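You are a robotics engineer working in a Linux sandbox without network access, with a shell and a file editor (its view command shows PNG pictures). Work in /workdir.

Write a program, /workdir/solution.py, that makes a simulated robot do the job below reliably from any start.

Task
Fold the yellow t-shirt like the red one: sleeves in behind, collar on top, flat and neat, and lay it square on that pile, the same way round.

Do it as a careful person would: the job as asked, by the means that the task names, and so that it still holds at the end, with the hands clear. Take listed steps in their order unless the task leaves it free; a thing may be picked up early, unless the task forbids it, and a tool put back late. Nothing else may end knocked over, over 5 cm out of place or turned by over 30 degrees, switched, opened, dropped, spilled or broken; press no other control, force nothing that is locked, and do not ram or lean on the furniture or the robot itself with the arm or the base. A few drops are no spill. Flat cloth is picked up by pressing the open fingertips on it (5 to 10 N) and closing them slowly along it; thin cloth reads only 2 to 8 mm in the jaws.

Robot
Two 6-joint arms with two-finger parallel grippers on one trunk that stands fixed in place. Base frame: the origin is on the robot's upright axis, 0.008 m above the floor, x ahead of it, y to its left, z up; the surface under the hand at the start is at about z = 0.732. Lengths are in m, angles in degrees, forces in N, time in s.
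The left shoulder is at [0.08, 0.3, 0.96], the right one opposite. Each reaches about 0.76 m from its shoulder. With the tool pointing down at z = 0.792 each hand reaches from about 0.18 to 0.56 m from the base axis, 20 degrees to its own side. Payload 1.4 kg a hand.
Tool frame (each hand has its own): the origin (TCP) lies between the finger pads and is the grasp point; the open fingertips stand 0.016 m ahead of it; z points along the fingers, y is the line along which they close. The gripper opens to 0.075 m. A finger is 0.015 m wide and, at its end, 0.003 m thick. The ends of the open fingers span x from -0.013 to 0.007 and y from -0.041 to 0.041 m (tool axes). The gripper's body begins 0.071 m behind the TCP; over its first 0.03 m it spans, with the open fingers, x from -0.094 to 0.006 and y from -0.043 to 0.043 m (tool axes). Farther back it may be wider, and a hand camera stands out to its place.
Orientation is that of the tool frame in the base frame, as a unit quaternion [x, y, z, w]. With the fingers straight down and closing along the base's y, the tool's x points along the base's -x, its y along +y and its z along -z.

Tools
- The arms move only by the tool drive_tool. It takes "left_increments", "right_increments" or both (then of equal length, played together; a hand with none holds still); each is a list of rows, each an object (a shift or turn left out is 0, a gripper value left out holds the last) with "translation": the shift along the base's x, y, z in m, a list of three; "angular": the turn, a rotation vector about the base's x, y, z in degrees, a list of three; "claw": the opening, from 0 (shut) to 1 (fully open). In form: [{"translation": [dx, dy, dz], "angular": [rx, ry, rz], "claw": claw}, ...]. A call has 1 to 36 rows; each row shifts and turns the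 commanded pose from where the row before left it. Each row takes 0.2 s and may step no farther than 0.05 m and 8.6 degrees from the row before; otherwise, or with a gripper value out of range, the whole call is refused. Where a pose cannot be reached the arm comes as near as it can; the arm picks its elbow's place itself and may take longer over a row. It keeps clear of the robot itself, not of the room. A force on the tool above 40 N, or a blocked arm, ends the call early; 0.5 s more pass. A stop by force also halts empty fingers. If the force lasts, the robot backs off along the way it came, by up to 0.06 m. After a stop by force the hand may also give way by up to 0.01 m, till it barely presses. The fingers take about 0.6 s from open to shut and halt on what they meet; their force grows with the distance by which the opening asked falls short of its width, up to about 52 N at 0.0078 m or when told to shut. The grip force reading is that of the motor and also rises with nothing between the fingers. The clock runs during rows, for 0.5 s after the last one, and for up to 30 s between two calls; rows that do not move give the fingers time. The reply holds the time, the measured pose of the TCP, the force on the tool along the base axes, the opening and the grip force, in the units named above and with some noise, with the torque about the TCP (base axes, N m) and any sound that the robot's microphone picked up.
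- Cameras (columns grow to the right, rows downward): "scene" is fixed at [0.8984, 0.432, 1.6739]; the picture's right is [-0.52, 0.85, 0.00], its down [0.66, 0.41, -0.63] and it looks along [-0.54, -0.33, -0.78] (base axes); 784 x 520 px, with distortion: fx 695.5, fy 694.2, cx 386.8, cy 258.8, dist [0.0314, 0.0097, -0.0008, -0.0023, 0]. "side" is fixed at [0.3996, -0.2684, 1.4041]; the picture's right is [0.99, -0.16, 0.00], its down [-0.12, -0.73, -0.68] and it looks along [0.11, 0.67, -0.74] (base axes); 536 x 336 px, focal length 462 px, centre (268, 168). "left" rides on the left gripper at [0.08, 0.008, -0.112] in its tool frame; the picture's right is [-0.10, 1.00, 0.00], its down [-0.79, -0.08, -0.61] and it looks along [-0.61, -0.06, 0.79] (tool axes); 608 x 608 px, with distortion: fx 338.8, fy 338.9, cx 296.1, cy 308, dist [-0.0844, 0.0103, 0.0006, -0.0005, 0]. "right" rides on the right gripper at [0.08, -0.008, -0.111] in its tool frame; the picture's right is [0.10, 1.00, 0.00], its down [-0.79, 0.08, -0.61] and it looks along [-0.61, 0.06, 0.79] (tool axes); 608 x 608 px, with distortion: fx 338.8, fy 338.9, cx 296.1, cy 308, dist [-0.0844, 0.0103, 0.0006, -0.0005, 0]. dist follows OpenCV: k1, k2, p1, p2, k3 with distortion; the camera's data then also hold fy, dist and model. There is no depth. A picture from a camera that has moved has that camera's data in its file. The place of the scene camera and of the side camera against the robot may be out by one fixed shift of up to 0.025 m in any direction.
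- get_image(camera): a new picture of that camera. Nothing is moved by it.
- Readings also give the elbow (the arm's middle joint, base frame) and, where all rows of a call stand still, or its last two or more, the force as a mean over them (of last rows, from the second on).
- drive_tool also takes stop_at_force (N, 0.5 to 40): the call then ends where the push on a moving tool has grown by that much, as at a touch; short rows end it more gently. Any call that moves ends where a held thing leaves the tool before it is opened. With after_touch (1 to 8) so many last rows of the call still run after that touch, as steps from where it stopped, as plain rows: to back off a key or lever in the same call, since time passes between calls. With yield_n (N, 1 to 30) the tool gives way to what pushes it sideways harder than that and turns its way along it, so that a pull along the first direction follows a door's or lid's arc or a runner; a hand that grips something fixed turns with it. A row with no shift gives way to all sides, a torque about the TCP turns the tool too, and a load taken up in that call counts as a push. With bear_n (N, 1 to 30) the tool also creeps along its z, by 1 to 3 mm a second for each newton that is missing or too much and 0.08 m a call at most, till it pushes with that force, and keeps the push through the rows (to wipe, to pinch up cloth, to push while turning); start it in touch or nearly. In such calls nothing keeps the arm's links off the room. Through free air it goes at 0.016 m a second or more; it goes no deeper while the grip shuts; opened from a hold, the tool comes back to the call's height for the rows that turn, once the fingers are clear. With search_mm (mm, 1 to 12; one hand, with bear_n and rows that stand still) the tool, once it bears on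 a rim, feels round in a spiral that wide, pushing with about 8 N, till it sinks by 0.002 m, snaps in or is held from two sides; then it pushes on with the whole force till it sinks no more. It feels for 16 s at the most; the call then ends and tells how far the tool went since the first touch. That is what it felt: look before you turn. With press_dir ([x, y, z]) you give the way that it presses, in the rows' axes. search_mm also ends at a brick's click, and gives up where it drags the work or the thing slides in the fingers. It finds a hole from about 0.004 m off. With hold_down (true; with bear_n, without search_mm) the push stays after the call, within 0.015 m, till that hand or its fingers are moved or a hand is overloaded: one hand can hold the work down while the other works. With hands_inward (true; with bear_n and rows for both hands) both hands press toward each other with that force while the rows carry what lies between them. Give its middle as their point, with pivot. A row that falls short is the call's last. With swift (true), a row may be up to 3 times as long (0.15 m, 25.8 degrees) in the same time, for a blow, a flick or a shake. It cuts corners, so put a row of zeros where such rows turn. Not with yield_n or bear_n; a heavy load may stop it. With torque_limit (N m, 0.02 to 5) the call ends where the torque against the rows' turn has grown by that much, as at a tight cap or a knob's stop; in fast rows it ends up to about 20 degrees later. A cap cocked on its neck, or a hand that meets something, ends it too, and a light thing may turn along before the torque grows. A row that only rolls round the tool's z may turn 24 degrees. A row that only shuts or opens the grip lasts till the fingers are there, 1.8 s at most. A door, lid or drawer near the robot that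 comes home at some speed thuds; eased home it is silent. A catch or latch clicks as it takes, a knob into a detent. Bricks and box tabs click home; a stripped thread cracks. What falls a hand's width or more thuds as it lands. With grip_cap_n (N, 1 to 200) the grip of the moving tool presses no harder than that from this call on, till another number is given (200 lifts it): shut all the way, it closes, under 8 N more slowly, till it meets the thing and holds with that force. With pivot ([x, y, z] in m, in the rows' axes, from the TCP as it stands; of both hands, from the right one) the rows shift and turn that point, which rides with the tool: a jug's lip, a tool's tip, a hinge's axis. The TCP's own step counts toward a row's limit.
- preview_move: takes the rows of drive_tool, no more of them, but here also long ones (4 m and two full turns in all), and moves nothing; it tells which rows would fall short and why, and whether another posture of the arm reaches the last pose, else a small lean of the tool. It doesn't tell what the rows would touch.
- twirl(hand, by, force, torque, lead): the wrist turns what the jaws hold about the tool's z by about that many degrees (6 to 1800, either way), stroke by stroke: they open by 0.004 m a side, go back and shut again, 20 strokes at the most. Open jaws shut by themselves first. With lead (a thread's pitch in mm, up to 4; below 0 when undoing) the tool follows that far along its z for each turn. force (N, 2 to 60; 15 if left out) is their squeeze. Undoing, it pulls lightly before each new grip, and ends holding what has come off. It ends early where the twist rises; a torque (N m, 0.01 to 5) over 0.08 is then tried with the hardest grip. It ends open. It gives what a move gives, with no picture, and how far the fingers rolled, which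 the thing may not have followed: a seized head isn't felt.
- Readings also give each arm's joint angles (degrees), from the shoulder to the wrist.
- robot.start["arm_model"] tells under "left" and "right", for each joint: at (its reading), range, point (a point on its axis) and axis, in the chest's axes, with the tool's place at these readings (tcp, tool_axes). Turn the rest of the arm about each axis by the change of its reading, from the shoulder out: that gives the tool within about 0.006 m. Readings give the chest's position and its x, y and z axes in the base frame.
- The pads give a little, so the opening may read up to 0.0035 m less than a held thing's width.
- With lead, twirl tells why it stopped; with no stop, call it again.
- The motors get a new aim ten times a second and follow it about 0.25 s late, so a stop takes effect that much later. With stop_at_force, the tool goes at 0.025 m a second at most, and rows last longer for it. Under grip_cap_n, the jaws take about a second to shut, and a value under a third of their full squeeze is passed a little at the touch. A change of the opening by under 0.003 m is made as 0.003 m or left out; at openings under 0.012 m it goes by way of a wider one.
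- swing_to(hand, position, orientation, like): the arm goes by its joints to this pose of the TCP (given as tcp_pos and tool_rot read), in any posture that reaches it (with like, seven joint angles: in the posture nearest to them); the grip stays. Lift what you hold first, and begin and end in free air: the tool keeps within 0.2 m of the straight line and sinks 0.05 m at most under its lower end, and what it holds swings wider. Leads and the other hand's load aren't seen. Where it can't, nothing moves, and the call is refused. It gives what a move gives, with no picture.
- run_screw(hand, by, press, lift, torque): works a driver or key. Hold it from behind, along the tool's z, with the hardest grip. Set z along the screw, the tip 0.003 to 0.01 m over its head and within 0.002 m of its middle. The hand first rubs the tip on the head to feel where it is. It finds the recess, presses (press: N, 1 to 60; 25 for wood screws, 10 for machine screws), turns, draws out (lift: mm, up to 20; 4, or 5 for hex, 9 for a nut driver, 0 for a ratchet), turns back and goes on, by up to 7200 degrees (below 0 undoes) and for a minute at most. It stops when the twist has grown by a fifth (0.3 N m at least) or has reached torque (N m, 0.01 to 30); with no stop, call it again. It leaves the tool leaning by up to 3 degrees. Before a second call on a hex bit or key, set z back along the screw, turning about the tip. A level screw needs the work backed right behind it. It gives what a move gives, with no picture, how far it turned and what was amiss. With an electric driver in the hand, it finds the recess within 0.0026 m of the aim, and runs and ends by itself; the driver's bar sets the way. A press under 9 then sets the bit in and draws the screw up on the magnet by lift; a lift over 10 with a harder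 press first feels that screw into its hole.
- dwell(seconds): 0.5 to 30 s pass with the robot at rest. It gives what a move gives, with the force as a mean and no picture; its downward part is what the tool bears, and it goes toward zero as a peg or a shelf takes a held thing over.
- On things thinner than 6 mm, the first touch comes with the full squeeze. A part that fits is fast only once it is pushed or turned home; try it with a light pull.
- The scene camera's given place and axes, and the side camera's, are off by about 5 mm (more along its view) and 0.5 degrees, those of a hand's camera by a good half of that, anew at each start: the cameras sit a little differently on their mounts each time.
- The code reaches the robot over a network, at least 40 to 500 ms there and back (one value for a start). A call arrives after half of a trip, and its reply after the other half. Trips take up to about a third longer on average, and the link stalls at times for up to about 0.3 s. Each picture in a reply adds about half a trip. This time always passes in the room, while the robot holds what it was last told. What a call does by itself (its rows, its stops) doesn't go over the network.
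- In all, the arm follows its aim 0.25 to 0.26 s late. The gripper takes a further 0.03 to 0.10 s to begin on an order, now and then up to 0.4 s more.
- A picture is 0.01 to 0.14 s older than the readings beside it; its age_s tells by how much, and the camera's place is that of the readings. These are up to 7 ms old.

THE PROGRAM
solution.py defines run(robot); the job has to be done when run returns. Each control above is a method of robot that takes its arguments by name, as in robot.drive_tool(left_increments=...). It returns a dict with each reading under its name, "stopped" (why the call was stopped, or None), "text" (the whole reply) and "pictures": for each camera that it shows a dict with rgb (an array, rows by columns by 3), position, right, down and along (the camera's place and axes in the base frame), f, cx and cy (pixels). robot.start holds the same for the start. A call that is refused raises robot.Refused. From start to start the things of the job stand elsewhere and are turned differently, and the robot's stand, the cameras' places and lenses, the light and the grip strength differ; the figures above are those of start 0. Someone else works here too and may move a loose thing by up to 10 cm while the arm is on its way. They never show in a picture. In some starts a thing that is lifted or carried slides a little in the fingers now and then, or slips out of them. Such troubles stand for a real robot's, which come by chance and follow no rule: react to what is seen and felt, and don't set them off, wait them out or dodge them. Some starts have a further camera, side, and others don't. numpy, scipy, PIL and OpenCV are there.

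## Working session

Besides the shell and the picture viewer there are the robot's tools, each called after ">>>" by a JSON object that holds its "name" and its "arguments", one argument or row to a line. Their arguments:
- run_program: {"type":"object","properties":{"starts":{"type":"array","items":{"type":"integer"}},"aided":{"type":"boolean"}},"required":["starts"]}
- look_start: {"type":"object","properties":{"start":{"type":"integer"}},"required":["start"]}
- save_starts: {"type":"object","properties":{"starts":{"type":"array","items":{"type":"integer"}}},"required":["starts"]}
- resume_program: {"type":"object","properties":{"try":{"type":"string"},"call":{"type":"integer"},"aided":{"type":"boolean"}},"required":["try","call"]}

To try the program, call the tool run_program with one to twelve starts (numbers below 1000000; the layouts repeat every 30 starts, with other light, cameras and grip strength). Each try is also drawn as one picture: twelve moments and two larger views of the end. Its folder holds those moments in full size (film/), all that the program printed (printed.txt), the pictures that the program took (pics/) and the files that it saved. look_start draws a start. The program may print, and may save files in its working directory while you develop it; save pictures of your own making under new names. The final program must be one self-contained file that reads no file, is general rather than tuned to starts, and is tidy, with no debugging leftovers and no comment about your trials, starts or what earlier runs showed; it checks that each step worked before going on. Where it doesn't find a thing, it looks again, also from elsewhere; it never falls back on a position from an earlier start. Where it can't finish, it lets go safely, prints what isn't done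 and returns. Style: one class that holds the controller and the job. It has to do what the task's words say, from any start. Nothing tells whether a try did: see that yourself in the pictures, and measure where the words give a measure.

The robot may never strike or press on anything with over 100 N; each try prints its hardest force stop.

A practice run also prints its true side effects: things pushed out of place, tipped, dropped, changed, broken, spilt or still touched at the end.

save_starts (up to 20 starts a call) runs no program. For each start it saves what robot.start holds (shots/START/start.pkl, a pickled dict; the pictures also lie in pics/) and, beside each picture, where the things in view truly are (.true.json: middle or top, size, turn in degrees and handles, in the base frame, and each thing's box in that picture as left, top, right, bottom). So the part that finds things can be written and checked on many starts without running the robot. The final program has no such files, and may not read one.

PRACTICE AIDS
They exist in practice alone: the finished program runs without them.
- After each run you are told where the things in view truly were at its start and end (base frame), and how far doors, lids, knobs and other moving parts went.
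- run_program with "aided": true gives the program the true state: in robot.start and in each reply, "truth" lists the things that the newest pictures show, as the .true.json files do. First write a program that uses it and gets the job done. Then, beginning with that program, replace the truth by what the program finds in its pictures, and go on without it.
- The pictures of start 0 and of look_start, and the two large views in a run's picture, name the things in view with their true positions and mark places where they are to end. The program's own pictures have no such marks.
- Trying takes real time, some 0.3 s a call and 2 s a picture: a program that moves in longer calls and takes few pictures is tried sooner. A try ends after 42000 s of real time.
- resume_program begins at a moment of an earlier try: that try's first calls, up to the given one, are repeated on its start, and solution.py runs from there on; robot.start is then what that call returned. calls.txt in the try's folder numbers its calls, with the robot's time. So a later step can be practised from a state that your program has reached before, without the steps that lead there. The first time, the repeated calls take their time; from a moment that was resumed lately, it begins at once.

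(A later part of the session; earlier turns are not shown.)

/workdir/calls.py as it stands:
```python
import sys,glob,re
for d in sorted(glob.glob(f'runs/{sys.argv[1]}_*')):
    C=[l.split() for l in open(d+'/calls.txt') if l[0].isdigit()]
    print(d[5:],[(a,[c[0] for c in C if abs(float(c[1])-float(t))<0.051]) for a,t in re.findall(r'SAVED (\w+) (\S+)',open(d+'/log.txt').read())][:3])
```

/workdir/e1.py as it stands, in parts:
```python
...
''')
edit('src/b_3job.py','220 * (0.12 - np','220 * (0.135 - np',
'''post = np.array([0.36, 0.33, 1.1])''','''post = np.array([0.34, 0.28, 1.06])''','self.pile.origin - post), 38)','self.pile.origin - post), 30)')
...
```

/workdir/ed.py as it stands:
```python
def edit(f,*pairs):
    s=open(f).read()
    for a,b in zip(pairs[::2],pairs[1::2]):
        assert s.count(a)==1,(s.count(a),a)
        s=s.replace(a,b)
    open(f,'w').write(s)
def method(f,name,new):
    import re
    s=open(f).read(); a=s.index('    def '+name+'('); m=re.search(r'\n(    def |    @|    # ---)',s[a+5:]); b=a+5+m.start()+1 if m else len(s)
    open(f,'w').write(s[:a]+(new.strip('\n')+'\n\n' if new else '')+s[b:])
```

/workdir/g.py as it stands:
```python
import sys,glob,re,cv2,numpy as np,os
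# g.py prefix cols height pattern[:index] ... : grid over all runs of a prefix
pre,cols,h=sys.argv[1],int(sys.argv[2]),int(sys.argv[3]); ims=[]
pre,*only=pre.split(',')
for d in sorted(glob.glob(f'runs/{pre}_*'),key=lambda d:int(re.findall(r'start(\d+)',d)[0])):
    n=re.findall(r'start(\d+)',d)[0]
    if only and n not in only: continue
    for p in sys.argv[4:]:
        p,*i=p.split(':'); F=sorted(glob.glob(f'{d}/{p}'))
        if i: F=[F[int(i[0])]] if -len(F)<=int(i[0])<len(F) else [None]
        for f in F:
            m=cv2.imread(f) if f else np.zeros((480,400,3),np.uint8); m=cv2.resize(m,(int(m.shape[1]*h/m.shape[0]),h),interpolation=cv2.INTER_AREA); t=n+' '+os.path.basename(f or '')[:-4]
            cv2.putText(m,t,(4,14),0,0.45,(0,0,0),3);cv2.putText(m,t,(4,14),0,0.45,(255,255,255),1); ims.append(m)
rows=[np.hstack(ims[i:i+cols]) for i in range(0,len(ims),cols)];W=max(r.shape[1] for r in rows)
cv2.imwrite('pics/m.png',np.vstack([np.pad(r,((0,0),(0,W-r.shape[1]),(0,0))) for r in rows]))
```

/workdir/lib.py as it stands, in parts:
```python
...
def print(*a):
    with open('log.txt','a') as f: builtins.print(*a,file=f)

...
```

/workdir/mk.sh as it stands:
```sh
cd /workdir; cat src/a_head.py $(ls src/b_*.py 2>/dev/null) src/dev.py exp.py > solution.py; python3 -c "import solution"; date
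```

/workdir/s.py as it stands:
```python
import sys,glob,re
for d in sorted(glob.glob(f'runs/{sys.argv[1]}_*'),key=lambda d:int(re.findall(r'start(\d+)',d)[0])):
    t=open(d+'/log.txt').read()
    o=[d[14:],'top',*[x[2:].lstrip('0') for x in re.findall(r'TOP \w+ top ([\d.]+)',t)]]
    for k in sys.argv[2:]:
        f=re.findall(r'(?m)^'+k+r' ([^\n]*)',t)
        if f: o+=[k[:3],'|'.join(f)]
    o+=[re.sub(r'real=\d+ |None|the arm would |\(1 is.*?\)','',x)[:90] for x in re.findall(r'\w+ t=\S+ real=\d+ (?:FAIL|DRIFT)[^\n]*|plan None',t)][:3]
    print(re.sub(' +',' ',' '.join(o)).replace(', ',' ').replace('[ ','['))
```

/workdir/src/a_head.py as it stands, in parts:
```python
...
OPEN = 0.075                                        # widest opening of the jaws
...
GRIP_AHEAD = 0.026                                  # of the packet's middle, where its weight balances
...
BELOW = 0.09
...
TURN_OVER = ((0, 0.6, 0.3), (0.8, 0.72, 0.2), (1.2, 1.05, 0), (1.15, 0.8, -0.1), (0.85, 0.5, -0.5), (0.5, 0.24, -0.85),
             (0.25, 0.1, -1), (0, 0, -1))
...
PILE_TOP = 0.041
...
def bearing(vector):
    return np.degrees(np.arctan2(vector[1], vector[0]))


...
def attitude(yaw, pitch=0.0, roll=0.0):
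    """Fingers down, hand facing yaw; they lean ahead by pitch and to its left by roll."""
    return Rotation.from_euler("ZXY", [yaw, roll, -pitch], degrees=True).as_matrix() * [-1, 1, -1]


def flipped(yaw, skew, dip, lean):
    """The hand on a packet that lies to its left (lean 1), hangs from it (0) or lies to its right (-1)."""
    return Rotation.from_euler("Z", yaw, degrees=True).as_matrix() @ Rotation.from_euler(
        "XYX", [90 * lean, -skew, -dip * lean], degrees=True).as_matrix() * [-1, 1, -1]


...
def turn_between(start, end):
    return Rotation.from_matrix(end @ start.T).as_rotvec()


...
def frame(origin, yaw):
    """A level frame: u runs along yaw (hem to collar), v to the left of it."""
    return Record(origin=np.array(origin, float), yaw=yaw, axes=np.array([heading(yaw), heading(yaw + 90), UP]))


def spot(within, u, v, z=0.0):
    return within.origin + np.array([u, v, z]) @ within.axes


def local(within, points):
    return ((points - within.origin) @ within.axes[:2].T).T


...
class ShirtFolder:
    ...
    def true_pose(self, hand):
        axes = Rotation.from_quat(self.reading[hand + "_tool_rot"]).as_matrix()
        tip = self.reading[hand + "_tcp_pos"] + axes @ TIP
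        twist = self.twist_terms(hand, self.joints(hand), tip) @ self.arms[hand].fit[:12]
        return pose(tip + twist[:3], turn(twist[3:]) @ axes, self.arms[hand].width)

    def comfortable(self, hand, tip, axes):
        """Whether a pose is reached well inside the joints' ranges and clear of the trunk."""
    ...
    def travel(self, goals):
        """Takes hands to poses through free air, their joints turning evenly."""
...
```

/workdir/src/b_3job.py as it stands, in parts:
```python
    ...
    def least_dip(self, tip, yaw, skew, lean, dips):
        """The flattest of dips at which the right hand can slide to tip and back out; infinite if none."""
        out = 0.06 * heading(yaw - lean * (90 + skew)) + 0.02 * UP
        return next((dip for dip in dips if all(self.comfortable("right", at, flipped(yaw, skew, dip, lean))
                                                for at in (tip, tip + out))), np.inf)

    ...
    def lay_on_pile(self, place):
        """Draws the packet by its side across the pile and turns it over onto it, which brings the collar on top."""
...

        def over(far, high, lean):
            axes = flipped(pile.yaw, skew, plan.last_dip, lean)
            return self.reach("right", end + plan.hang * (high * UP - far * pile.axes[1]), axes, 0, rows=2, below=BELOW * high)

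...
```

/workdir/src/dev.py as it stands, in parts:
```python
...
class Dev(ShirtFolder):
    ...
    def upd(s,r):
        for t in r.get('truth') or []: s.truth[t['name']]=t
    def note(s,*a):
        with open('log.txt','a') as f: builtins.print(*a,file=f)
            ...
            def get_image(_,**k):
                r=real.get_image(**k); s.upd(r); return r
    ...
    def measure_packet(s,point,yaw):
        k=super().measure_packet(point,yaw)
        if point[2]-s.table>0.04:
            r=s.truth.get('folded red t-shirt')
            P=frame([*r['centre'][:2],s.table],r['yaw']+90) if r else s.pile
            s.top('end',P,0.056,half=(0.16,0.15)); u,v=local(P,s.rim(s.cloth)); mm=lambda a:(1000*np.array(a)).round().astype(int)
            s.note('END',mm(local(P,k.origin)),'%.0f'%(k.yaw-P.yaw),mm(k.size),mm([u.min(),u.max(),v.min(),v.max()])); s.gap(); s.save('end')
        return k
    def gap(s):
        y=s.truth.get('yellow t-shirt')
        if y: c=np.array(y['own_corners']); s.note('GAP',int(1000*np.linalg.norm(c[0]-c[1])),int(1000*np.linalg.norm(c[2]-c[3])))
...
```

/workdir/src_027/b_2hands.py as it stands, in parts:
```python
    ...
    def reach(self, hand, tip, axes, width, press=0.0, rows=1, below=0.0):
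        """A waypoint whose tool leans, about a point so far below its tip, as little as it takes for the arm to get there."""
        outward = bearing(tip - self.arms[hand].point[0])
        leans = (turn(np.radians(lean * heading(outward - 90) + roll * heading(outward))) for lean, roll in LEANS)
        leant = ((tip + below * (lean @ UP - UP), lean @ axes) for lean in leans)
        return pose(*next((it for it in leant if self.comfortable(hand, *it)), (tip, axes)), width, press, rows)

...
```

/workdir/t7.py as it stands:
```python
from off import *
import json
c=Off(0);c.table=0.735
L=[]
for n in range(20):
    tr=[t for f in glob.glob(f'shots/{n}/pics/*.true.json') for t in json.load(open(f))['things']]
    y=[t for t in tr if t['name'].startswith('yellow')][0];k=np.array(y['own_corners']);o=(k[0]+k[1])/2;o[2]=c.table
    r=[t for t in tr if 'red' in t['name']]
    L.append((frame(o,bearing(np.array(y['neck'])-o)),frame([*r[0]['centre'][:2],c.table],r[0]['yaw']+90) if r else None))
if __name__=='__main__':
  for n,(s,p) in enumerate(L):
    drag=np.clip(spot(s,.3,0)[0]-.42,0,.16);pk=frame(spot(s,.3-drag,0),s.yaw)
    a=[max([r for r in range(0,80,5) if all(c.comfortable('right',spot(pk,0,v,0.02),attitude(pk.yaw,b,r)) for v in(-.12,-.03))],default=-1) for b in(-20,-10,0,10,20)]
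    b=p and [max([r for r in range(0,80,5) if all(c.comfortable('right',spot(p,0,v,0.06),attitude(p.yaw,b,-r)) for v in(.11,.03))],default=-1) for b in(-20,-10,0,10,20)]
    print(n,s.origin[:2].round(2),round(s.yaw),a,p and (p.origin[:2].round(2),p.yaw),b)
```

>>> {"name": "run_program", "arguments": {
  "starts": [307,312,319,337,342,349,367,372,379,397,402,409],
  "aided": true
}}

```text
start 307: the program ran to its end; ended at 259 s after 157 calls; force stops 0; side effects: none; picture: runs/028_start307/film.png
truly, at the start (base frame, m): yellow t-shirt middle [0.487, 0.091, 0.741], its own corners (two of the hem, then the upper outer ends) [[0.252, -0.005, 0.74], [0.325, 0.287, 0.741], [0.642, 0.29, 0.741], [0.529, -0.157, 0.741]], the middle of its top edge [0.662, 0.048, 0.74], 100% lying open; folded red t-shirt middle [0.506, -0.295, 0.769], turned -48.0 degrees; folded white t-shirt middle [0.505, -0.292, 0.748], turned -51.0 degrees
truly, at the end (base frame, m): yellow t-shirt middle [0.479, -0.303, 0.792], its own corners (two of the hem, then the upper outer ends) [[0.522, -0.23, 0.789], [0.568, -0.261, 0.78], [0.468, -0.269, 0.787], [0.52, -0.327, 0.801]], the middle of its top edge [0.553, -0.236, 0.785], 27% lying open; folded red t-shirt middle [0.506, -0.295, 0.769], turned -48.0 degrees; folded white t-shirt middle [0.505, -0.292, 0.748], turned -51.0 degrees

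start 312: the program ran to its end; ended at 236 s after 152 calls; force stops 0; side effects: none; picture: runs/028_start312/film.png
truly, at the start (base frame, m): yellow t-shirt middle [0.398, 0.018, 0.741], its own corners (two of the hem, then the upper outer ends) [[0.203, -0.145, 0.741], [0.184, 0.156, 0.742], [0.485, 0.254, 0.742], [0.513, -0.205, 0.742]], the middle of its top edge [0.578, 0.029, 0.741], 100% lying open; folded red t-shirt middle [0.271, -0.335, 0.77], turned -95.0 degrees; folded white t-shirt middle [0.276, -0.33, 0.749], turned -97.0 degrees
truly, at the end (base frame, m): yellow t-shirt middle [0.261, -0.324, 0.793], its own corners (two of the hem, then the upper outer ends) [[0.35, -0.307, 0.789], [0.323, -0.431, 0.796], [0.292, -0.279, 0.79], [0.281, -0.375, 0.793]], the middle of its top edge [0.36, -0.332, 0.784], 27% lying open; folded red t-shirt middle [0.271, -0.335, 0.77], turned -95.0 degrees; folded white t-shirt middle [0.276, -0.33, 0.749], turned -97.0 degrees

start 319: the program ran to its end; ended at 238 s after 135 calls; force stops 0; side effects: none; picture: runs/028_start319/film.png
truly, at the start (base frame, m): yellow t-shirt middle [0.468, -0.022, 0.74], its own corners (two of the hem, then the upper outer ends) [[0.253, -0.158, 0.739], [0.274, 0.142, 0.74], [0.585, 0.2, 0.74], [0.553, -0.259, 0.74]], the middle of its top edge [0.648, -0.035, 0.739], 100% lying open; folded red t-shirt middle [0.41, -0.453, 0.768], turned -74.0 degrees; folded white t-shirt middle [0.414, -0.443, 0.747], turned -77.0 degrees
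truly, at the end (base frame, m): yellow t-shirt middle [0.394, -0.461, 0.789], its own corners (two of the hem, then the upper outer ends) [[0.465, -0.425, 0.792], [0.478, -0.554, 0.746], [0.407, -0.428, 0.787], [0.43, -0.493, 0.789]], the middle of its top edge [0.488, -0.428, 0.783], 29% lying open; folded red t-shirt middle [0.41, -0.453, 0.768], turned -74.0 degrees; folded white t-shirt middle [0.414, -0.443, 0.747], turned -77.0 degrees

start 337: the program ran to its end; ended at 236 s after 135 calls; force stops 0; side effects: none; picture: runs/028_start337/film.png
truly, at the start (base frame, m): yellow t-shirt middle [0.487, 0.091, 0.737], its own corners (two of the hem, then the upper outer ends) [[0.252, -0.005, 0.736], [0.325, 0.287, 0.737], [0.642, 0.29, 0.737], [0.529, -0.157, 0.737]], the middle of its top edge [0.662, 0.048, 0.736], 100% lying open; folded red t-shirt middle [0.506, -0.295, 0.765], turned -48.0 degrees; folded white t-shirt middle [0.505, -0.292, 0.744], turned -51.0 degrees
truly, at the end (base frame, m): yellow t-shirt middle [0.484, -0.301, 0.789], its own corners (two of the hem, then the upper outer ends) [[0.535, -0.222, 0.785], [0.548, -0.242, 0.777], [0.467, -0.257, 0.783], [0.524, -0.318, 0.803]], the middle of its top edge [0.554, -0.233, 0.783], 25% lying open; folded red t-shirt middle [0.506, -0.295, 0.765], turned -48.0 degrees; folded white t-shirt middle [0.505, -0.292, 0.744], turned -51.0 degrees

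start 342: the program ran to its end; ended at 245 s after 152 calls; force stops 0; side effects: none; picture: runs/028_start342/film.png
truly, at the start (base frame, m): yellow t-shirt middle [0.398, 0.018, 0.741], its own corners (two of the hem, then the upper outer ends) [[0.203, -0.145, 0.741], [0.184, 0.156, 0.742], [0.485, 0.254, 0.742], [0.513, -0.205, 0.742]], the middle of its top edge [0.578, 0.029, 0.741], 100% lying open; folded red t-shirt middle [0.271, -0.335, 0.77], turned -95.0 degrees; folded white t-shirt middle [0.276, -0.33, 0.749], turned -97.0 degrees
truly, at the end (base frame, m): yellow t-shirt middle [0.262, -0.329, 0.791], its own corners (two of the hem, then the upper outer ends) [[0.35, -0.312, 0.79], [0.332, -0.426, 0.793], [0.294, -0.289, 0.79], [0.286, -0.375, 0.79]], the middle of its top edge [0.361, -0.331, 0.784], 29% lying open; folded red t-shirt middle [0.271, -0.335, 0.77], turned -95.0 degrees; folded white t-shirt middle [0.276, -0.33, 0.749], turned -97.0 degrees
Not done: the shirt on the pile hasn't the size of the others

start 349: the program ran to its end; ended at 248 s after 135 calls; force stops 0; side effects: none; picture: runs/028_start349/film.png
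truly, at the start (base frame, m): yellow t-shirt middle [0.468, -0.022, 0.749], its own corners (two of the hem, then the upper outer ends) [[0.253, -0.158, 0.749], [0.274, 0.142, 0.75], [0.585, 0.2, 0.75], [0.553, -0.259, 0.75]], the middle of its top edge [0.648, -0.035, 0.749], 100% lying open; folded red t-shirt middle [0.41, -0.453, 0.778], turned -74.0 degrees; folded white t-shirt middle [0.414, -0.443, 0.757], turned -77.0 degrees
truly, at the end (base frame, m): yellow t-shirt middle [0.402, -0.447, 0.798], its own corners (two of the hem, then the upper outer ends) [[0.477, -0.395, 0.797], [0.506, -0.538, 0.759], [0.415, -0.408, 0.797], [0.431, -0.48, 0.798]], the middle of its top edge [0.493, -0.413, 0.795], 30% lying open; folded red t-shirt middle [0.41, -0.453, 0.778], turned -74.0 degrees; folded white t-shirt middle [0.414, -0.443, 0.757], turned -77.0 degrees
Not done: the shirt on the pile hasn't the size of the others

start 367: the program ran to its end; ended at 265 s after 147 calls; force stops 0; side effects: none; picture: runs/028_start367/film.png
truly, at the start (base frame, m): yellow t-shirt middle [0.487, 0.091, 0.749], its own corners (two of the hem, then the upper outer ends) [[0.252, -0.005, 0.749], [0.325, 0.287, 0.75], [0.642, 0.29, 0.75], [0.529, -0.157, 0.75]], the middle of its top edge [0.662, 0.048, 0.749], 100% lying open; folded red t-shirt middle [0.506, -0.295, 0.778], turned -48.0 degrees; folded white t-shirt middle [0.505, -0.292, 0.757], turned -51.0 degrees
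truly, at the end (base frame, m): yellow t-shirt middle [0.495, -0.314, 0.801], its own corners (two of the hem, then the upper outer ends) [[0.519, -0.229, 0.797], [0.62, -0.313, 0.8], [0.463, -0.278, 0.796], [0.538, -0.334, 0.811]], the middle of its top edge [0.559, -0.24, 0.79], 27% lying open; folded red t-shirt middle [0.516, -0.305, 0.778], turned -43.0 degrees; folded white t-shirt middle [0.506, -0.294, 0.757], turned -51.0 degrees
Not done: the shirt on the pile hasn't the size of the others

start 372: the program ran to its end; ended at 277 s after 152 calls; force stops 0; side effects: none; picture: runs/028_start372/film.png
truly, at the start (base frame, m): yellow t-shirt middle [0.398, 0.018, 0.736], its own corners (two of the hem, then the upper outer ends) [[0.203, -0.145, 0.736], [0.184, 0.156, 0.737], [0.485, 0.254, 0.737], [0.513, -0.205, 0.737]], the middle of its top edge [0.578, 0.029, 0.736], 100% lying open; folded red t-shirt middle [0.271, -0.335, 0.765], turned -95.0 degrees; folded white t-shirt middle [0.276, -0.33, 0.744], turned -97.0 degrees
truly, at the end (base frame, m): yellow t-shirt middle [0.26, -0.335, 0.789], its own corners (two of the hem, then the upper outer ends) [[0.347, -0.329, 0.786], [0.327, -0.428, 0.785], [0.285, -0.291, 0.785], [0.284, -0.374, 0.791]], the middle of its top edge [0.358, -0.338, 0.782], 27% lying open; folded red t-shirt middle [0.271, -0.335, 0.765], turned -95.0 degrees; folded white t-shirt middle [0.276, -0.33, 0.744], turned -97.0 degrees

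start 379: the program ran to its end; ended at 240 s after 135 calls; force stops 0; side effects: none; picture: runs/028_start379/film.png
truly, at the start (base frame, m): yellow t-shirt middle [0.468, -0.022, 0.736], its own corners (two of the hem, then the upper outer ends) [[0.253, -0.158, 0.735], [0.274, 0.142, 0.736], [0.585, 0.2, 0.736], [0.553, -0.259, 0.736]], the middle of its top edge [0.648, -0.035, 0.735], 100% lying open; folded red t-shirt middle [0.41, -0.453, 0.764], turned -74.0 degrees; folded white t-shirt middle [0.414, -0.443, 0.743], turned -77.0 degrees
truly, at the end (base frame, m): yellow t-shirt middle [0.4, -0.453, 0.785], its own corners (two of the hem, then the upper outer ends) [[0.475, -0.398, 0.784], [0.512, -0.528, 0.79], [0.417, -0.407, 0.784], [0.431, -0.48, 0.785]], the middle of its top edge [0.491, -0.418, 0.781], 29% lying open; folded red t-shirt middle [0.415, -0.465, 0.764], turned -74.0 degrees; folded white t-shirt middle [0.414, -0.444, 0.743], turned -77.0 degrees
Not done: the shirt on the pile hasn't the size of the others

start 397: the program ran to its end; ended at 230 s after 135 calls; force stops 0; side effects: none; picture: runs/028_start397/film.png
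truly, at the start (base frame, m): yellow t-shirt middle [0.487, 0.092, 0.743], its own corners (two of the hem, then the upper outer ends) [[0.252, -0.005, 0.742], [0.325, 0.287, 0.743], [0.641, 0.29, 0.743], [0.529, -0.156, 0.743]], the middle of its top edge [0.662, 0.048, 0.742], 100% lying open; folded red t-shirt middle [0.506, -0.295, 0.771], turned -48.0 degrees; folded white t-shirt middle [0.505, -0.292, 0.75], turned -51.0 degrees
truly, at the end (base frame, m): yellow t-shirt middle [0.479, -0.308, 0.792], its own corners (two of the hem, then the upper outer ends) [[0.52, -0.223, 0.79], [0.607, -0.322, 0.793], [0.463, -0.265, 0.791], [0.521, -0.329, 0.803]], the middle of its top edge [0.553, -0.246, 0.788], 26% lying open; folded red t-shirt middle [0.517, -0.304, 0.771], turned -45.0 degrees; folded white t-shirt middle [0.505, -0.292, 0.75], turned -51.0 degrees

start 402: the program ran to its end; ended at 238 s after 152 calls; force stops 0; side effects: none; picture: runs/028_start402/film.png
truly, at the start (base frame, m): yellow t-shirt middle [0.398, 0.018, 0.739], its own corners (two of the hem, then the upper outer ends) [[0.203, -0.145, 0.739], [0.184, 0.156, 0.739], [0.485, 0.254, 0.74], [0.513, -0.205, 0.74]], the middle of its top edge [0.578, 0.029, 0.739], 100% lying open; folded red t-shirt middle [0.271, -0.335, 0.767], turned -95.0 degrees; folded white t-shirt middle [0.276, -0.33, 0.747], turned -97.0 degrees
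truly, at the end (base frame, m): yellow t-shirt middle [0.261, -0.334, 0.789], its own corners (two of the hem, then the upper outer ends) [[0.35, -0.313, 0.792], [0.319, -0.462, 0.755], [0.288, -0.288, 0.788], [0.28, -0.375, 0.787]], the middle of its top edge [0.36, -0.337, 0.785], 29% lying open; folded red t-shirt middle [0.271, -0.335, 0.767], turned -95.0 degrees; folded white t-shirt middle [0.276, -0.33, 0.747], turned -97.0 degrees
Not done: the shirt on the pile hasn't the size of the others

start 409: the program ran to its end; ended at 248 s after 135 calls; force stops 0; side effects: none; picture: runs/028_start409/film.png
truly, at the start (base frame, m): yellow t-shirt middle [0.468, -0.022, 0.748], its own corners (two of the hem, then the upper outer ends) [[0.253, -0.158, 0.748], [0.274, 0.142, 0.748], [0.585, 0.2, 0.749], [0.553, -0.259, 0.749]], the middle of its top edge [0.648, -0.035, 0.747], 100% lying open; folded red t-shirt middle [0.41, -0.453, 0.776], turned -74.0 degrees; folded white t-shirt middle [0.414, -0.443, 0.756], turned -77.0 degrees
truly, at the end (base frame, m): yellow t-shirt middle [0.398, -0.446, 0.798], its own corners (two of the hem, then the upper outer ends) [[0.475, -0.388, 0.797], [0.501, -0.495, 0.796], [0.41, -0.415, 0.792], [0.422, -0.469, 0.796]], the middle of its top edge [0.49, -0.421, 0.794], 28% lying open; folded red t-shirt middle [0.41, -0.454, 0.776], turned -74.0 degrees; folded white t-shirt middle [0.414, -0.443, 0.756], turned -77.0 degrees
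```

```bash
cd /workdir && python3 s.py 028 PACKET CARRY HELD GAP END; python3 g.py 028 8 165 'T*packet*:-1' '*carry*:0' 'T*end*:0' 'T*end*:1'
```

```text
307 top 29 27 40 98 75 PAC [204 192] -2.8 CAR 0 28 20 HEL 0.0084 20.6 GAP 52 79|62 87|46 82|54 82|56 79 END [-10 4] 6 [189 184] [-110 89 -85 96]|[-13 9] 5 [191 183] [-114 86 -80 97]
312 top 20 31 36 82 79 PAC [200 172] -1.6 CAR 0 28 32 HEL 0.0086 57.2 GAP 31 85|27 92|115 90|122 95|127 96 END [-1 3] -1 [197 191] [-100 97 -93 100]|[-2 2] 0 [197 193] [-100 97 -95 98] pat t=222.9 FAIL ["row 1 (row 1: meet the robot's body; short by 0.025 m and 1.0 degrees)" travel t=225.1 DRIFT
319 top 25 30 38 86 73 PAC [201 177] -0.3 CAR 0 28 20 HEL 0.0087 21.7 GAP 10 65|17 71|139 72|142 70|137 68 END [-4 -18] -0 [195 200] [-101 93 -119 82]|[-10 -12] 0 [199 188] [-109 90 -106 82]
337 top 24 24 36 87 76 PAC [203 176] -1.6 CAR 0 28 20 HEL 0.0083 21.1 GAP 35 81|41 90|18 87|20 88|25 85 END [-10 2] 4 [195 169] [-112 91 -81 89]|[-11 7] 3 [198 164] [-113 87 -73 91]
342 top 20 30 38 85 80 PAC [199 178] -1.5 CAR 0 28 32 HEL 0.0079 20.2 GAP 52 83|45 85|114 84|114 87|115 86 END [1 -7] 2 [196 203] [-100 99 -107 97]|[-1 -7] 3 [196 205] [-102 99 -107 98] pat t=231.6 FAIL ["row 22 (row 22: meet the robot's body; short by 0.004 m and 0.0 degrees travel t=233.9 DRIFT
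349 top 28 27 46 87 74 PAC [198 180] -1.4 CAR 0 28 20 HEL 0.0089 26.7 GAP 44 67|46 72|150 73|153 72|150 73 END [3 -6] -1 [192 208] [-93 100 -110 98]|[2 -6] 2 [195 205] [-97 101 -108 97]
367 top 28 27 37 86 75 PAC [203 177] 0.5 CAR 0 28 20 HEL 0.0082 16.1 GAP 39 82|42 93|122 100|132 99|131 94 END [-2 -5] 16 [185 210] [-115 89 -99 101]|[-13 -4] 7 [196 205] [-119 90 -99 101] pinch t=96.8 FAIL stopped in row 16 (left hand): the held thing left the tool; the command pinch t=98.3 DRIFT pinch t=99.7 DRIFT
372 top 25 28 42 96 95 PAC [199 171] -3.7 CAR 10 28 24 HEL 0.0088 14.1 GAP 21 65|25 70|94 79|101 79|101 83 END [-2 -9] 1 [193 192] [-99 95 -103 89]|[-3 -9] 1 [195 190] [-101 95 -103 87] pat t=261.9 FAIL ["row 1 (row 1: meet the robot's body; short by 0.032 m and 1.0 degrees)" travel t=264.4 DRIFT
379 top 24 25 45 92 74 PAC [199 179] 0.4 CAR 0 28 20 HEL 0.0081 21.7 GAP 39 73|41 76|130 74|135 75|135 74 END [0 4] 0 [194 198] [-97 97 -94 103]|[-1 2] 3 [191 200] [-100 96 -94 104]
397 top 26 24 41 89 74 PAC [201 189] 1.4 CAR 0 28 20 HEL 0.0081 46.0 GAP 45 82|46 88|114 90|128 91|131 87 END [-18 9] -2 [199 195] [-115 80 -91 108]|[-21 8] -4 [198 192] [-115 77 -93 107]
402 top 22 28 35 87 81 PAC [199 177] -0.3 CAR 0 28 32 HEL 0.0086 16.9 GAP 50 72|48 74|153 88|156 87|156 87 END [2 -13] 1 [198 211] [-98 101 -117 93]|[0 -10] -0 [198 206] [-99 99 -114 93] pat t=225.3 FAIL ["row 1 (row 1: meet the robot's body; short by 0.006 m and 0.0 degrees)" travel t=227.6 DRIFT
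409 top 27 38 41 83 71 PAC [200 188] -1.5 CAR 0 28 20 HEL 0.008 57.2 GAP 42 51|43 58|97 57|108 56|110 55 END [-2 0] 2 [193 197] [-100 96 -96 99]|[-4 2] 0 [197 193] [-103 94 -95 98]
```

View /workdir/pics/m.png

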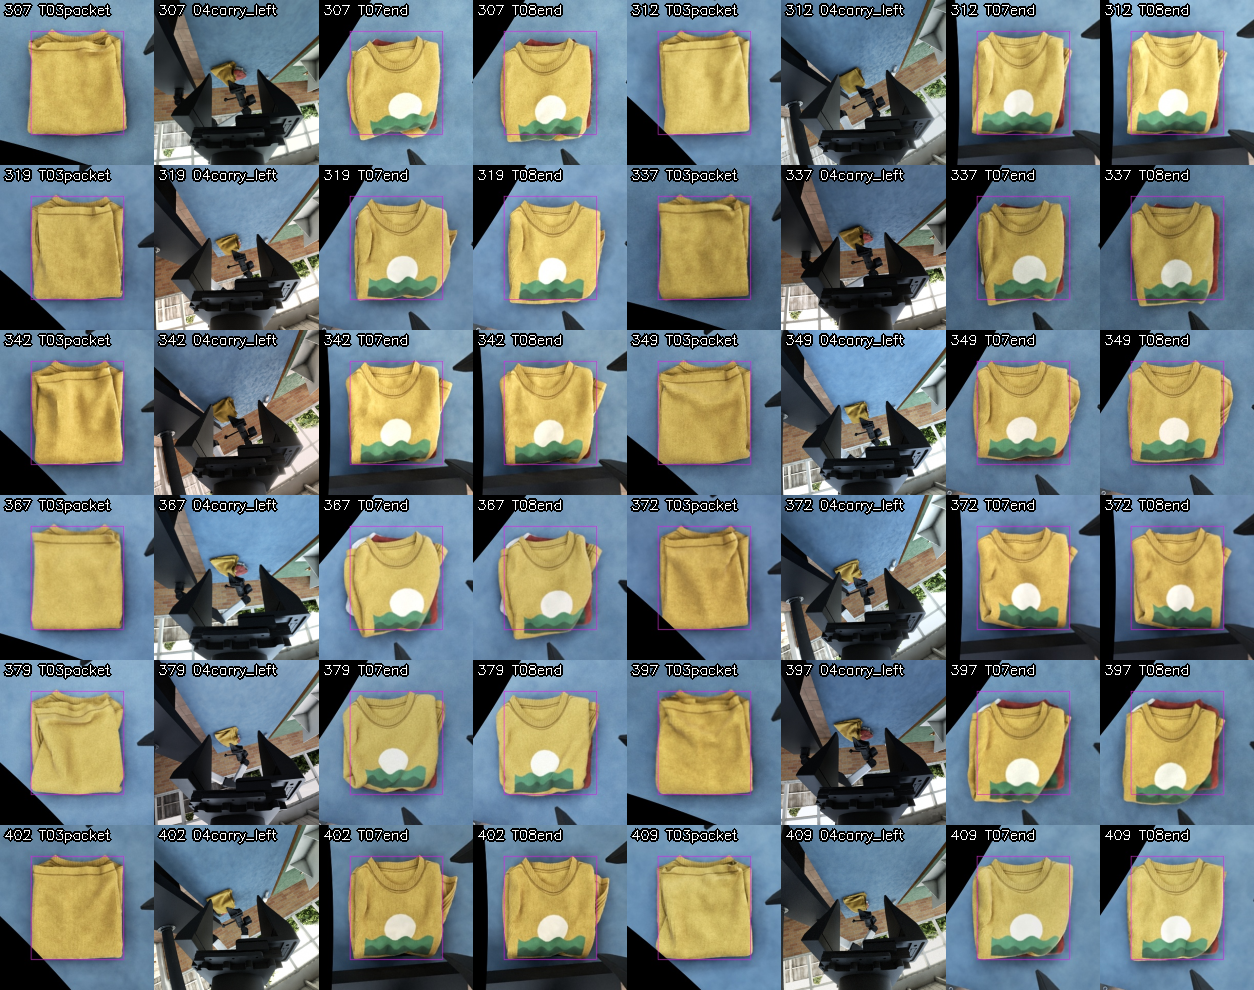

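```bash
cd /workdir && cat > t17.py <<'EOF'
import glob,re,sys,numpy as np
for pre in sys.argv[1:]:
  for d in sorted(glob.glob(f'runs/{pre}_*')):
    t=open(d+'/log.txt').read()
    a=re.findall(r'TOP packet top \S+ \S+ (.*)',t);b=re.findall(r'TOP end top \S+ \S+ (.*)',t)
    if a and b:
        a,b=np.array(eval(a[-1])),np.array(eval(b[-1]));g=lambda c:int(1000*np.linalg.norm(c[0]-c[1]))
        print(d[5:],re.findall(r'CARRY (.*)',t)[-1],g(a),g(b),g(b)-g(a),'hemL-neck',(1000*(a[1]-a[4])).astype(int),re.findall(r'END (.*)',t)[-1])
EOF
python3 t17.py 025 026 027 028; python3 calls.py 028; sed -n 1,200p runs/028_start319/calls.txt | tail -28 | cut -c1-150; ls runs/028_start319/film; grep -c . runs/028_start319/calls.txt
```

```text
025_start122 55 26 20 66 54 -12 hemL-neck [-34  48] [  6 -13] -3 [194 177] [ -93  104 -102   80]
026_start122 55 26 20 66 83 17 hemL-neck [-34  48] [13 -9] -4 [203 152] [-91 114 -83  71]
027_start242 55 28 20 41 7 -34 hemL-neck [-10  27] [ 5 -8] 7 [190 176] [ -93  105 -103   86]
027_start244 40 28 20 34 26 -8 hemL-neck [-10  27] [-2 -3] 1 [198 175] [-100   98  -90   86]
027_start246 20 28 20 34 116 82 hemL-neck [-17   3] [ 0 -9] -7 [196 175] [-101  103 -103   82]
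027_start247 0 28 20 44 25 -19 hemL-neck [-11  22] [-16  10] -0 [192 156] [-112   80  -69   88]
027_start252 0 28 32 41 122 81 hemL-neck [-14  31] [  5 -12] 8 [192 205] [-102  104 -110   99]
027_start253 50 28 20 32 30 -2 hemL-neck [-19  25] [ 5 -5] -1 [200 174] [-96 105 -92  81]
027_start254 5 28 20 34 41 7 hemL-neck [-14  31] [-2  3] 3 [197 171] [-104   98  -82   92]
027_start255 30 28 20 42 80 38 hemL-neck [-11  24] [-1  2] 2 [198 178] [-99  99 -86  93]
027_start258 10 28 20 49 84 35 hemL-neck [-4 27] [ 1 -2] 0 [190 176] [-94  96 -90  86]
027_start259 0 28 20 43 96 53 hemL-neck [-15  31] [2 4] 7 [198 176] [-104  106  -82   95]
027_start272 55 28 20 45 58 13 hemL-neck [-10  31] [-2 -2] -1 [194 182] [-99  95 -93  90]
027_start277 0 28 20 35 83 48 hemL-neck [-9 26] [-15   5] 5 [195 184] [-118   86  -83   98]
028_start307 0 28 20 55 55 0 hemL-neck [-11  37] [-13   9] 5 [191 183] [-114   86  -80   97]
028_start312 0 28 32 31 126 95 hemL-neck [-17  20] [-2  2] 0 [197 193] [-100   97  -95   98]
028_start319 0 28 20 16 129 113 hemL-neck [-19  18] [-10 -12] 0 [199 188] [-109   90 -106   82]
028_start337 0 28 20 38 23 -15 hemL-neck [-10  23] [-11   7] 3 [198 164] [-113   87  -73   91]
028_start342 0 28 32 52 115 63 hemL-neck [-33  44] [-1 -7] 3 [196 205] [-102   99 -107   98]
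028_start349 0 28 20 43 146 103 hemL-neck [-17  34] [ 2 -6] 2 [195 205] [ -97  101 -108   97]
028_start367 0 28 20 46 131 85 hemL-neck [-12  20] [-13  -4] 7 [196 205] [-119   90  -99  101]
028_start372 10 28 24 23 101 78 hemL-neck [-27  10] [-3 -9] 1 [195 190] [-101   95 -103   87]
028_start379 0 28 20 42 136 94 hemL-neck [-17  33] [-1  2] 3 [191 200] [-100   96  -94  104]
028_start397 0 28 20 47 131 84 hemL-neck [-11  28] [-21   8] -4 [198 192] [-115   77  -93  107]
028_start402 0 28 32 53 151 98 hemL-neck [-12  39] [  0 -10] -0 [198 206] [ -99   99 -114   93]
028_start409 0 28 20 42 110 68 hemL-neck [-15  24] [-4  2] 0 [197 193] [-103   94  -95   98]
028_start307 [('strip', ['113']), ('half', ['127']), ('end', ['146', '147'])]
028_start312 [('strip', ['91']), ('half', ['114']), ('end', ['133'])]
028_start319 [('strip', ['91']), ('half', ['105']), ('end', ['124'])]
028_start337 [('strip', ['91']), ('half', ['105']), ('end', ['124'])]
028_start342 [('strip', ['91']), ('half', ['114']), ('end', ['133'])]
028_start349 [('strip', ['91']), ('half', ['105']), ('end', ['124'])]
028_start367 [('strip', ['103']), ('half', ['117']), ('end', ['136'])]
028_start372 [('strip', ['91']), ('half', ['114']), ('end', ['133'])]
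028_start379 [('strip', ['91']), ('half', ['105']), ('end', ['124'])]
028_start397 [('strip', ['91']), ('half', ['105']), ('end', ['124'])]
028_start402 [('strip', ['91']), ('half', ['114']), ('end', ['133'])]
028_start409 [('strip', ['91']), ('half', ['105']), ('end', ['124'])]
108 170.8 s dwell
109 170.8 s get_image
110 174.0 s drive_tool
111 175.2 s dwell
112 175.3 s get_image
113 178.6 s drive_tool
114 178.7 s get_image
115 183.6 s drive_tool
116 183.7 s get_image
117 183.9 s get_image
118 187.0 s drive_tool
119 187.1 s get_image
120 192.1 s drive_tool
121 192.2 s get_image
122 195.3 s drive_tool
123 200.7 s drive_tool
124 201.8 s dwell
125 201.9 s get_image
126 206.7 s drive_tool
127 214.8 s drive_tool
128 222.5 s drive_tool
129 227.2 s drive_tool
130 228.3 s dwell
131 228.5 s get_image
132 229.4 s drive_tool
133 230.3 s drive_tool
134 232.5 s drive_tool
135 238.0 s drive_tool
00_0s.png
01_18s.png
02_40s.png
03_53s.png
04_70s.png
05_88s.png
06_105s.png
07_126s.png
08_154s.png
09_174s.png
10_207s.png
11_238s.png
135
```

```bash
cd /workdir && cat > exp.py <<'EOF'
SHOW=('held',)
BASE=dict(GRIP_AHEAD=0.026,BELOW=0.04)
V={}
def crop(s,cam,tag):
    r=s.robot.get_image(camera=cam); s.upd(r); p=r['pictures'][cam]
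    d=(spot(s.pile,0,0,0.1)-p['position'])@np.array([p['right'],p['down'],p['along']]).T
    h=int(p['f']*0.17/d[2]); x,y=d[:2]/d[2]*p['f']+[p['cx'],p['cy']]
    cv2.imwrite(f'{tag}_{cam}.jpg',cv2.resize(cv2.getRectSubPix(np.ascontiguousarray(p['rgb']),(2*h,2*h),(x,y)),(400,400),interpolation=cv2.INTER_CUBIC)[...,::-1])
def carry(s,path):
    if len(path)<5:
        post=spot(s.pile,0.2,0.36,0.1); s.travel({'left':s.reach('left',post,attitude(bearing(s.pile.origin-post),75),OPEN)})
        return ShirtFolder.carry(s,path)
    for p in path:
        ShirtFolder.carry(s,[p]); s.k+=1
        for cam in('scene','left'): crop(s,cam,'%02dstep'%s.k)
        s.gap(); y=s.truth['yellow t-shirt']; P=np.array(y['own_corners']+[y['neck'],s.true_pose('right').tip])
        s.note('STEP',(1000*np.c_[local(s.pile,P).T,P[:,2]-s.table-PILE_TOP]).astype(int).tolist())
Dev.carry=carry
def resumed(c):
    c.lay_on_pile(c.place); c.measure_packet(spot(c.pile,0,0,0.056),c.pile.yaw)
EOF
sh mk.sh
```

```text
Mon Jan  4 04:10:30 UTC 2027
```

>>> {"name": "resume_program", "arguments": {
  "try": "028_start319",
  "call": 105,
  "aided": true
}}

```text
start 319: the program ran to its end; ended at 212 s after 42 calls; force stops 0; side effects: none; picture: runs/029_start319/film.png
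truly, at the start (base frame, m): yellow t-shirt middle [0.468, -0.022, 0.74], its own corners (two of the hem, then the upper outer ends) [[0.253, -0.158, 0.739], [0.274, 0.142, 0.74], [0.585, 0.2, 0.74], [0.553, -0.259, 0.74]], the middle of its top edge [0.648, -0.035, 0.739], 100% lying open; folded red t-shirt middle [0.41, -0.453, 0.768], turned -74.0 degrees; folded white t-shirt middle [0.414, -0.443, 0.747], turned -77.0 degrees
truly, at the end (base frame, m): yellow t-shirt middle [0.403, -0.462, 0.795], its own corners (two of the hem, then the upper outer ends) [[0.47, -0.422, 0.791], [0.478, -0.556, 0.752], [0.41, -0.426, 0.79], [0.436, -0.492, 0.8]], the middle of its top edge [0.492, -0.421, 0.784], 28% lying open; folded red t-shirt middle [0.41, -0.453, 0.768], turned -74.0 degrees; folded white t-shirt middle [0.414, -0.443, 0.747], turned -77.0 degrees
```

```bash
cd /workdir && grep "STEP\|GAP\|CARRY" runs/029*/log.txt; python3 g.py 029 4 340 '*step_scene*' '*step_left*'
```

```text
CARRY 0 28 20
GAP 11 64
GAP 60 71
STEP [[67, 61, 62], [82, 95, 15], [9, 62, 84], [16, 89, 18], [90, 56, 59], [21, 52, 106]]
GAP 56 70
STEP [[67, -47, 79], [85, -23, 31], [8, -41, 99], [18, -19, 33], [90, -50, 78], [19, -49, 122]]
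GAP 150 70
STEP [[66, -98, 114], [54, -111, -34], [6, -98, 132], [15, -110, 63], [87, -96, 111], [19, -99, 158]]
GAP 125 70
STEP [[66, -98, 85], [55, -105, -39], [8, -96, 108], [11, -111, 39], [86, -98, 80], [23, -97, 132]]
GAP 85 70
STEP [[61, -69, 38], [55, -102, -39], [6, -66, 65], [6, -106, 7], [80, -66, 30], [23, -57, 87]]
GAP 84 70
STEP [[64, -44, 20], [55, -102, -39], [8, -31, 41], [10, -96, 14], [81, -43, 11], [23, -12, 57]]
GAP 101 72
STEP [[67, -20, 15], [51, -104, -39], [8, -1, 27], [12, -73, 21], [85, -22, 7], [24, 19, 39]]
GAP 132 72
STEP [[66, 9, 13], [37, -113, -25], [7, 29, 15], [12, -42, 22], [88, 5, 9], [24, 51, 26]]
GAP 139 71
```

View /workdir/pics/m.png

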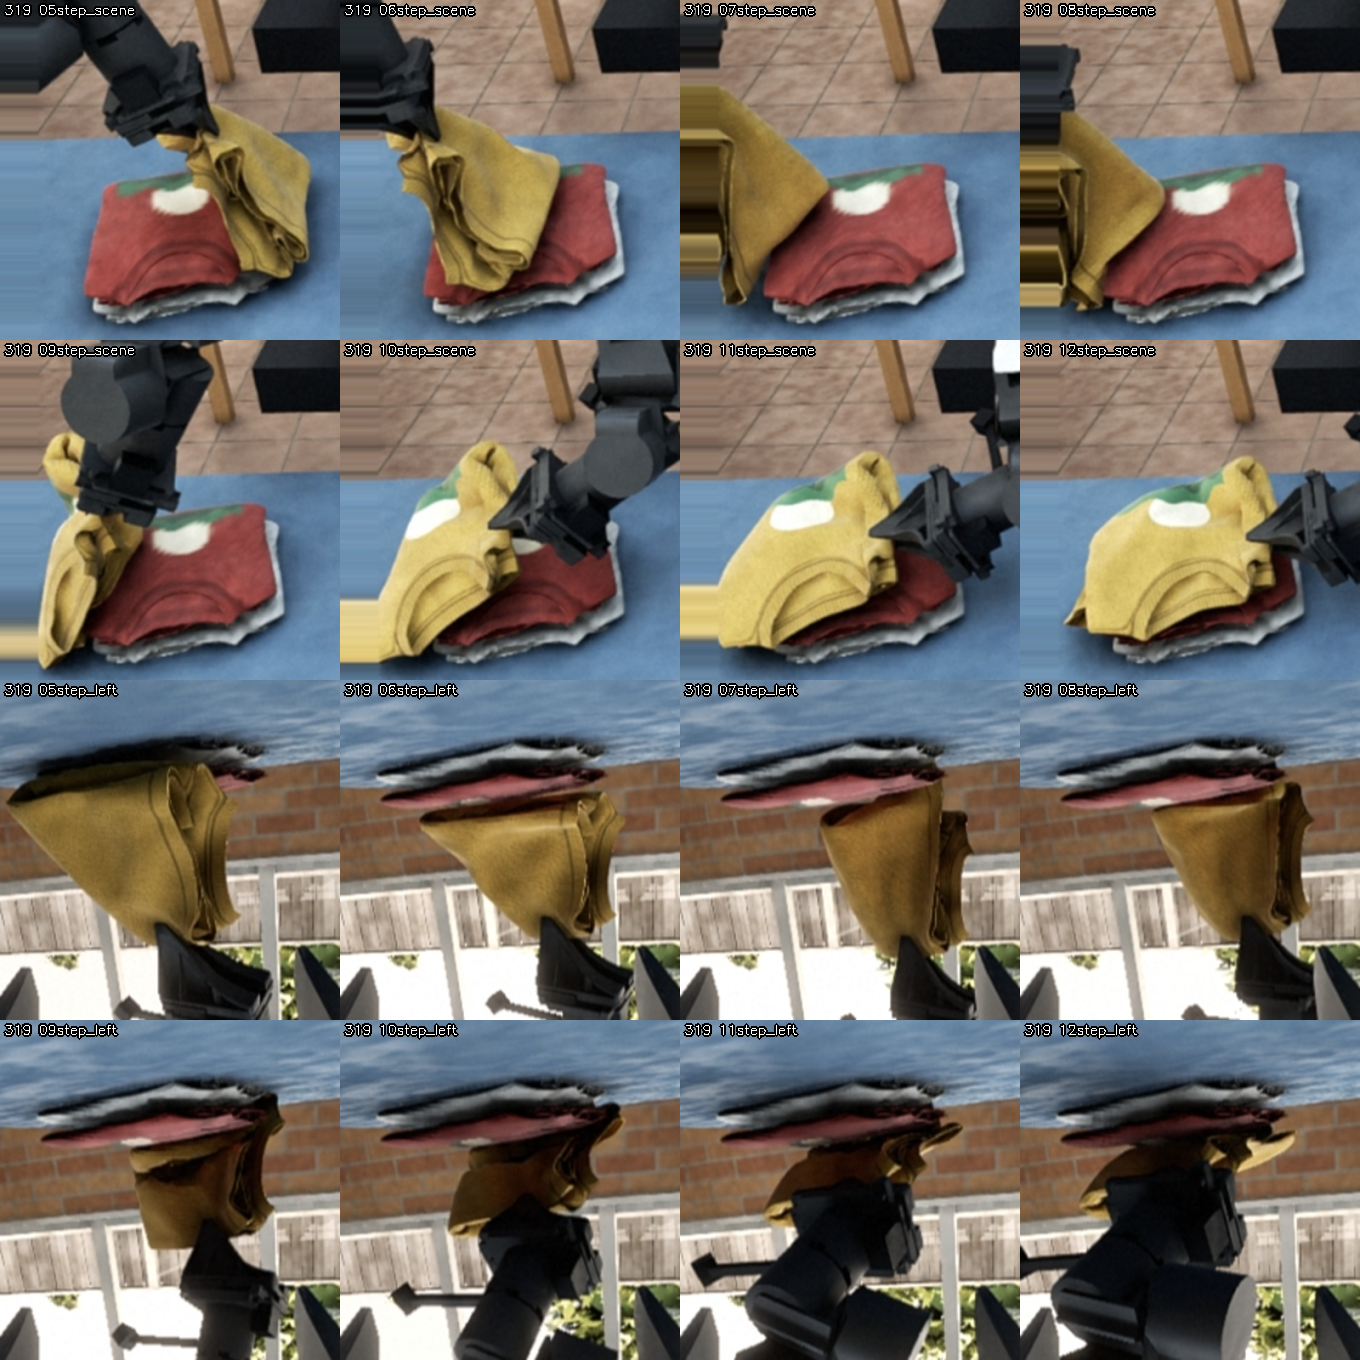

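```bash
cd /workdir && python3 - <<'EOF'
from ed import *
edit('src/b_3job.py','''        def over(far, high, lean):
            axes = flipped(pile.yaw, skew''','''        def over(far, high, lean, twist=0):
            axes = flipped(pile.yaw + twist, skew''')
edit('exp.py','spot(s.pile,0.2,0.36,0.1)','spot(s.pile,0.1,0.36,0.28)','post),75)','post),20)',
'V={}\n','''V={}
T1=((0,0.6,0.3,0),(0.85,0.72,0.2,15),(1.3,0.74,0.05,30),(1.2,0.72,-0.3,25),(0.85,0.55,-0.6,15),(0.45,0.3,-0.9,5),(0.2,0.12,-1,0),(0,0,-1,0))
V[30]=dict(TURN_OVER=T1)
''')
EOF
sh mk.sh; cat > t18.py <<'EOF'
from t7 import *
for n,(s,p) in enumerate(L):
    pk=frame([0.45,spot(s,0.2,0)[1],c.table],s.yaw-2);o=[]
    for skew in (0,15,25,35,45,55):
        a=c.least_dip(spot(pk,0.026,-0.042,0.01),pk.yaw,skew,1,range(28,60,4));b=c.least_dip(spot(p,0.022,0.053,0.069),p.yaw,skew,-1,range(20,80,4))
        A=flipped(p.yaw,skew,20,0);r=c.reach('right',spot(p,0.022,-0.1,0.17),A,0)
        o.append('%s/%s/%s'%(a,b,int(np.degrees(np.linalg.norm(turn_between(A,r.axes)))) if c.comfortable('right',r.tip,r.axes) else 'x'))
    print(n,p.origin[:2].round(2),round(p.yaw),*['%12s'%x for x in o])
EOF
python3 t18.py
```

```text
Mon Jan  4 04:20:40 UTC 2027
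0 [ 0.53 -0.3 ] 26     28/24/20      28/20/8      28/20/0      28/20/0      28/20/0      28/20/0
1 [ 0.32 -0.45] -2      28/20/0      28/20/0      28/20/0      28/24/0      28/28/0      28/52/0
2 [ 0.55 -0.32] -26     28/inf/7     28/inf/0     28/inf/0     28/inf/0     28/inf/0      28/20/0
3 [ 0.35 -0.38] 3      28/28/0      28/20/0      28/20/0      28/20/0      28/24/0      28/32/0
4 [ 0.39 -0.37] -24      28/64/0      28/48/0      28/36/0      28/20/0      28/20/0      28/20/0
5 [ 0.39 -0.38] 32      28/20/0      28/24/0      28/24/0      28/48/0      28/56/0      28/60/0
6 [ 0.34 -0.51] -32      28/48/0      28/28/0      28/20/0      28/20/0      32/20/0      32/20/0
7 [ 0.51 -0.3 ] 42     28/20/16      28/20/8      28/20/0      28/20/0      28/24/0      28/32/0
8 [ 0.43 -0.51] 29     28/20/12      28/20/7      28/36/3      28/44/0      32/48/0      36/44/0
9 [ 0.4  -0.37] -1      28/40/0      28/20/0      28/20/0      28/20/0      28/20/0      28/20/0
10 [ 0.5  -0.45] 34     28/20/20     28/20/12      28/20/7      28/24/3      28/28/0      28/32/0
11 [ 0.37 -0.48] 30      28/20/4      28/40/0      28/52/0      28/60/0      28/60/0      28/60/0
12 [ 0.27 -0.34] -5      28/36/0      28/24/0      28/32/0      28/36/0      28/40/0      28/56/0
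13 [ 0.49 -0.32] -26     28/inf/0     28/inf/0     28/inf/0      28/72/0      28/28/0      28/20/0
14 [ 0.46 -0.34] 19      28/24/8      28/20/0      28/20/0      28/20/0      28/20/0      28/20/0
15 [ 0.35 -0.41] -25      28/52/0      28/36/0      28/24/0      28/20/0      28/20/0      28/20/0
16 [ 0.46 -0.49] 34     28/20/15      28/20/8      28/28/3      28/40/0      28/44/0      28/40/0
17 [ 0.42 -0.32] 15      28/32/0      28/20/0      28/20/0      28/20/0      28/20/0      28/20/0
18 [ 0.27 -0.37] 3      28/24/0      28/36/0      28/40/0      28/60/0      28/68/0      28/68/0
19 [ 0.41 -0.45] 16      28/20/4      28/20/0      28/20/0      28/20/0      28/40/0      28/48/0
```

>>> {"name": "resume_program", "arguments": {
  "try": "028_start319",
  "call": 105,
  "aided": true
}}

```text
start 319: the program ran to its end; ended at 216 s after 47 calls; force stops 0; side effects: none; picture: runs/030_start319/film.png
truly, at the start (base frame, m): yellow t-shirt middle [0.468, -0.022, 0.74], its own corners (two of the hem, then the upper outer ends) [[0.253, -0.158, 0.739], [0.274, 0.142, 0.74], [0.585, 0.2, 0.74], [0.553, -0.259, 0.74]], the middle of its top edge [0.648, -0.035, 0.739], 100% lying open; folded red t-shirt middle [0.41, -0.453, 0.768], turned -74.0 degrees; folded white t-shirt middle [0.414, -0.443, 0.747], turned -77.0 degrees
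truly, at the end (base frame, m): yellow t-shirt middle [0.401, -0.451, 0.795], its own corners (two of the hem, then the upper outer ends) [[0.472, -0.417, 0.793], [0.5, -0.473, 0.792], [0.413, -0.42, 0.794], [0.435, -0.484, 0.807]], the middle of its top edge [0.49, -0.416, 0.782], 26% lying open; folded red t-shirt middle [0.41, -0.453, 0.768], turned -74.0 degrees; folded white t-shirt middle [0.414, -0.443, 0.747], turned -77.0 degrees
```

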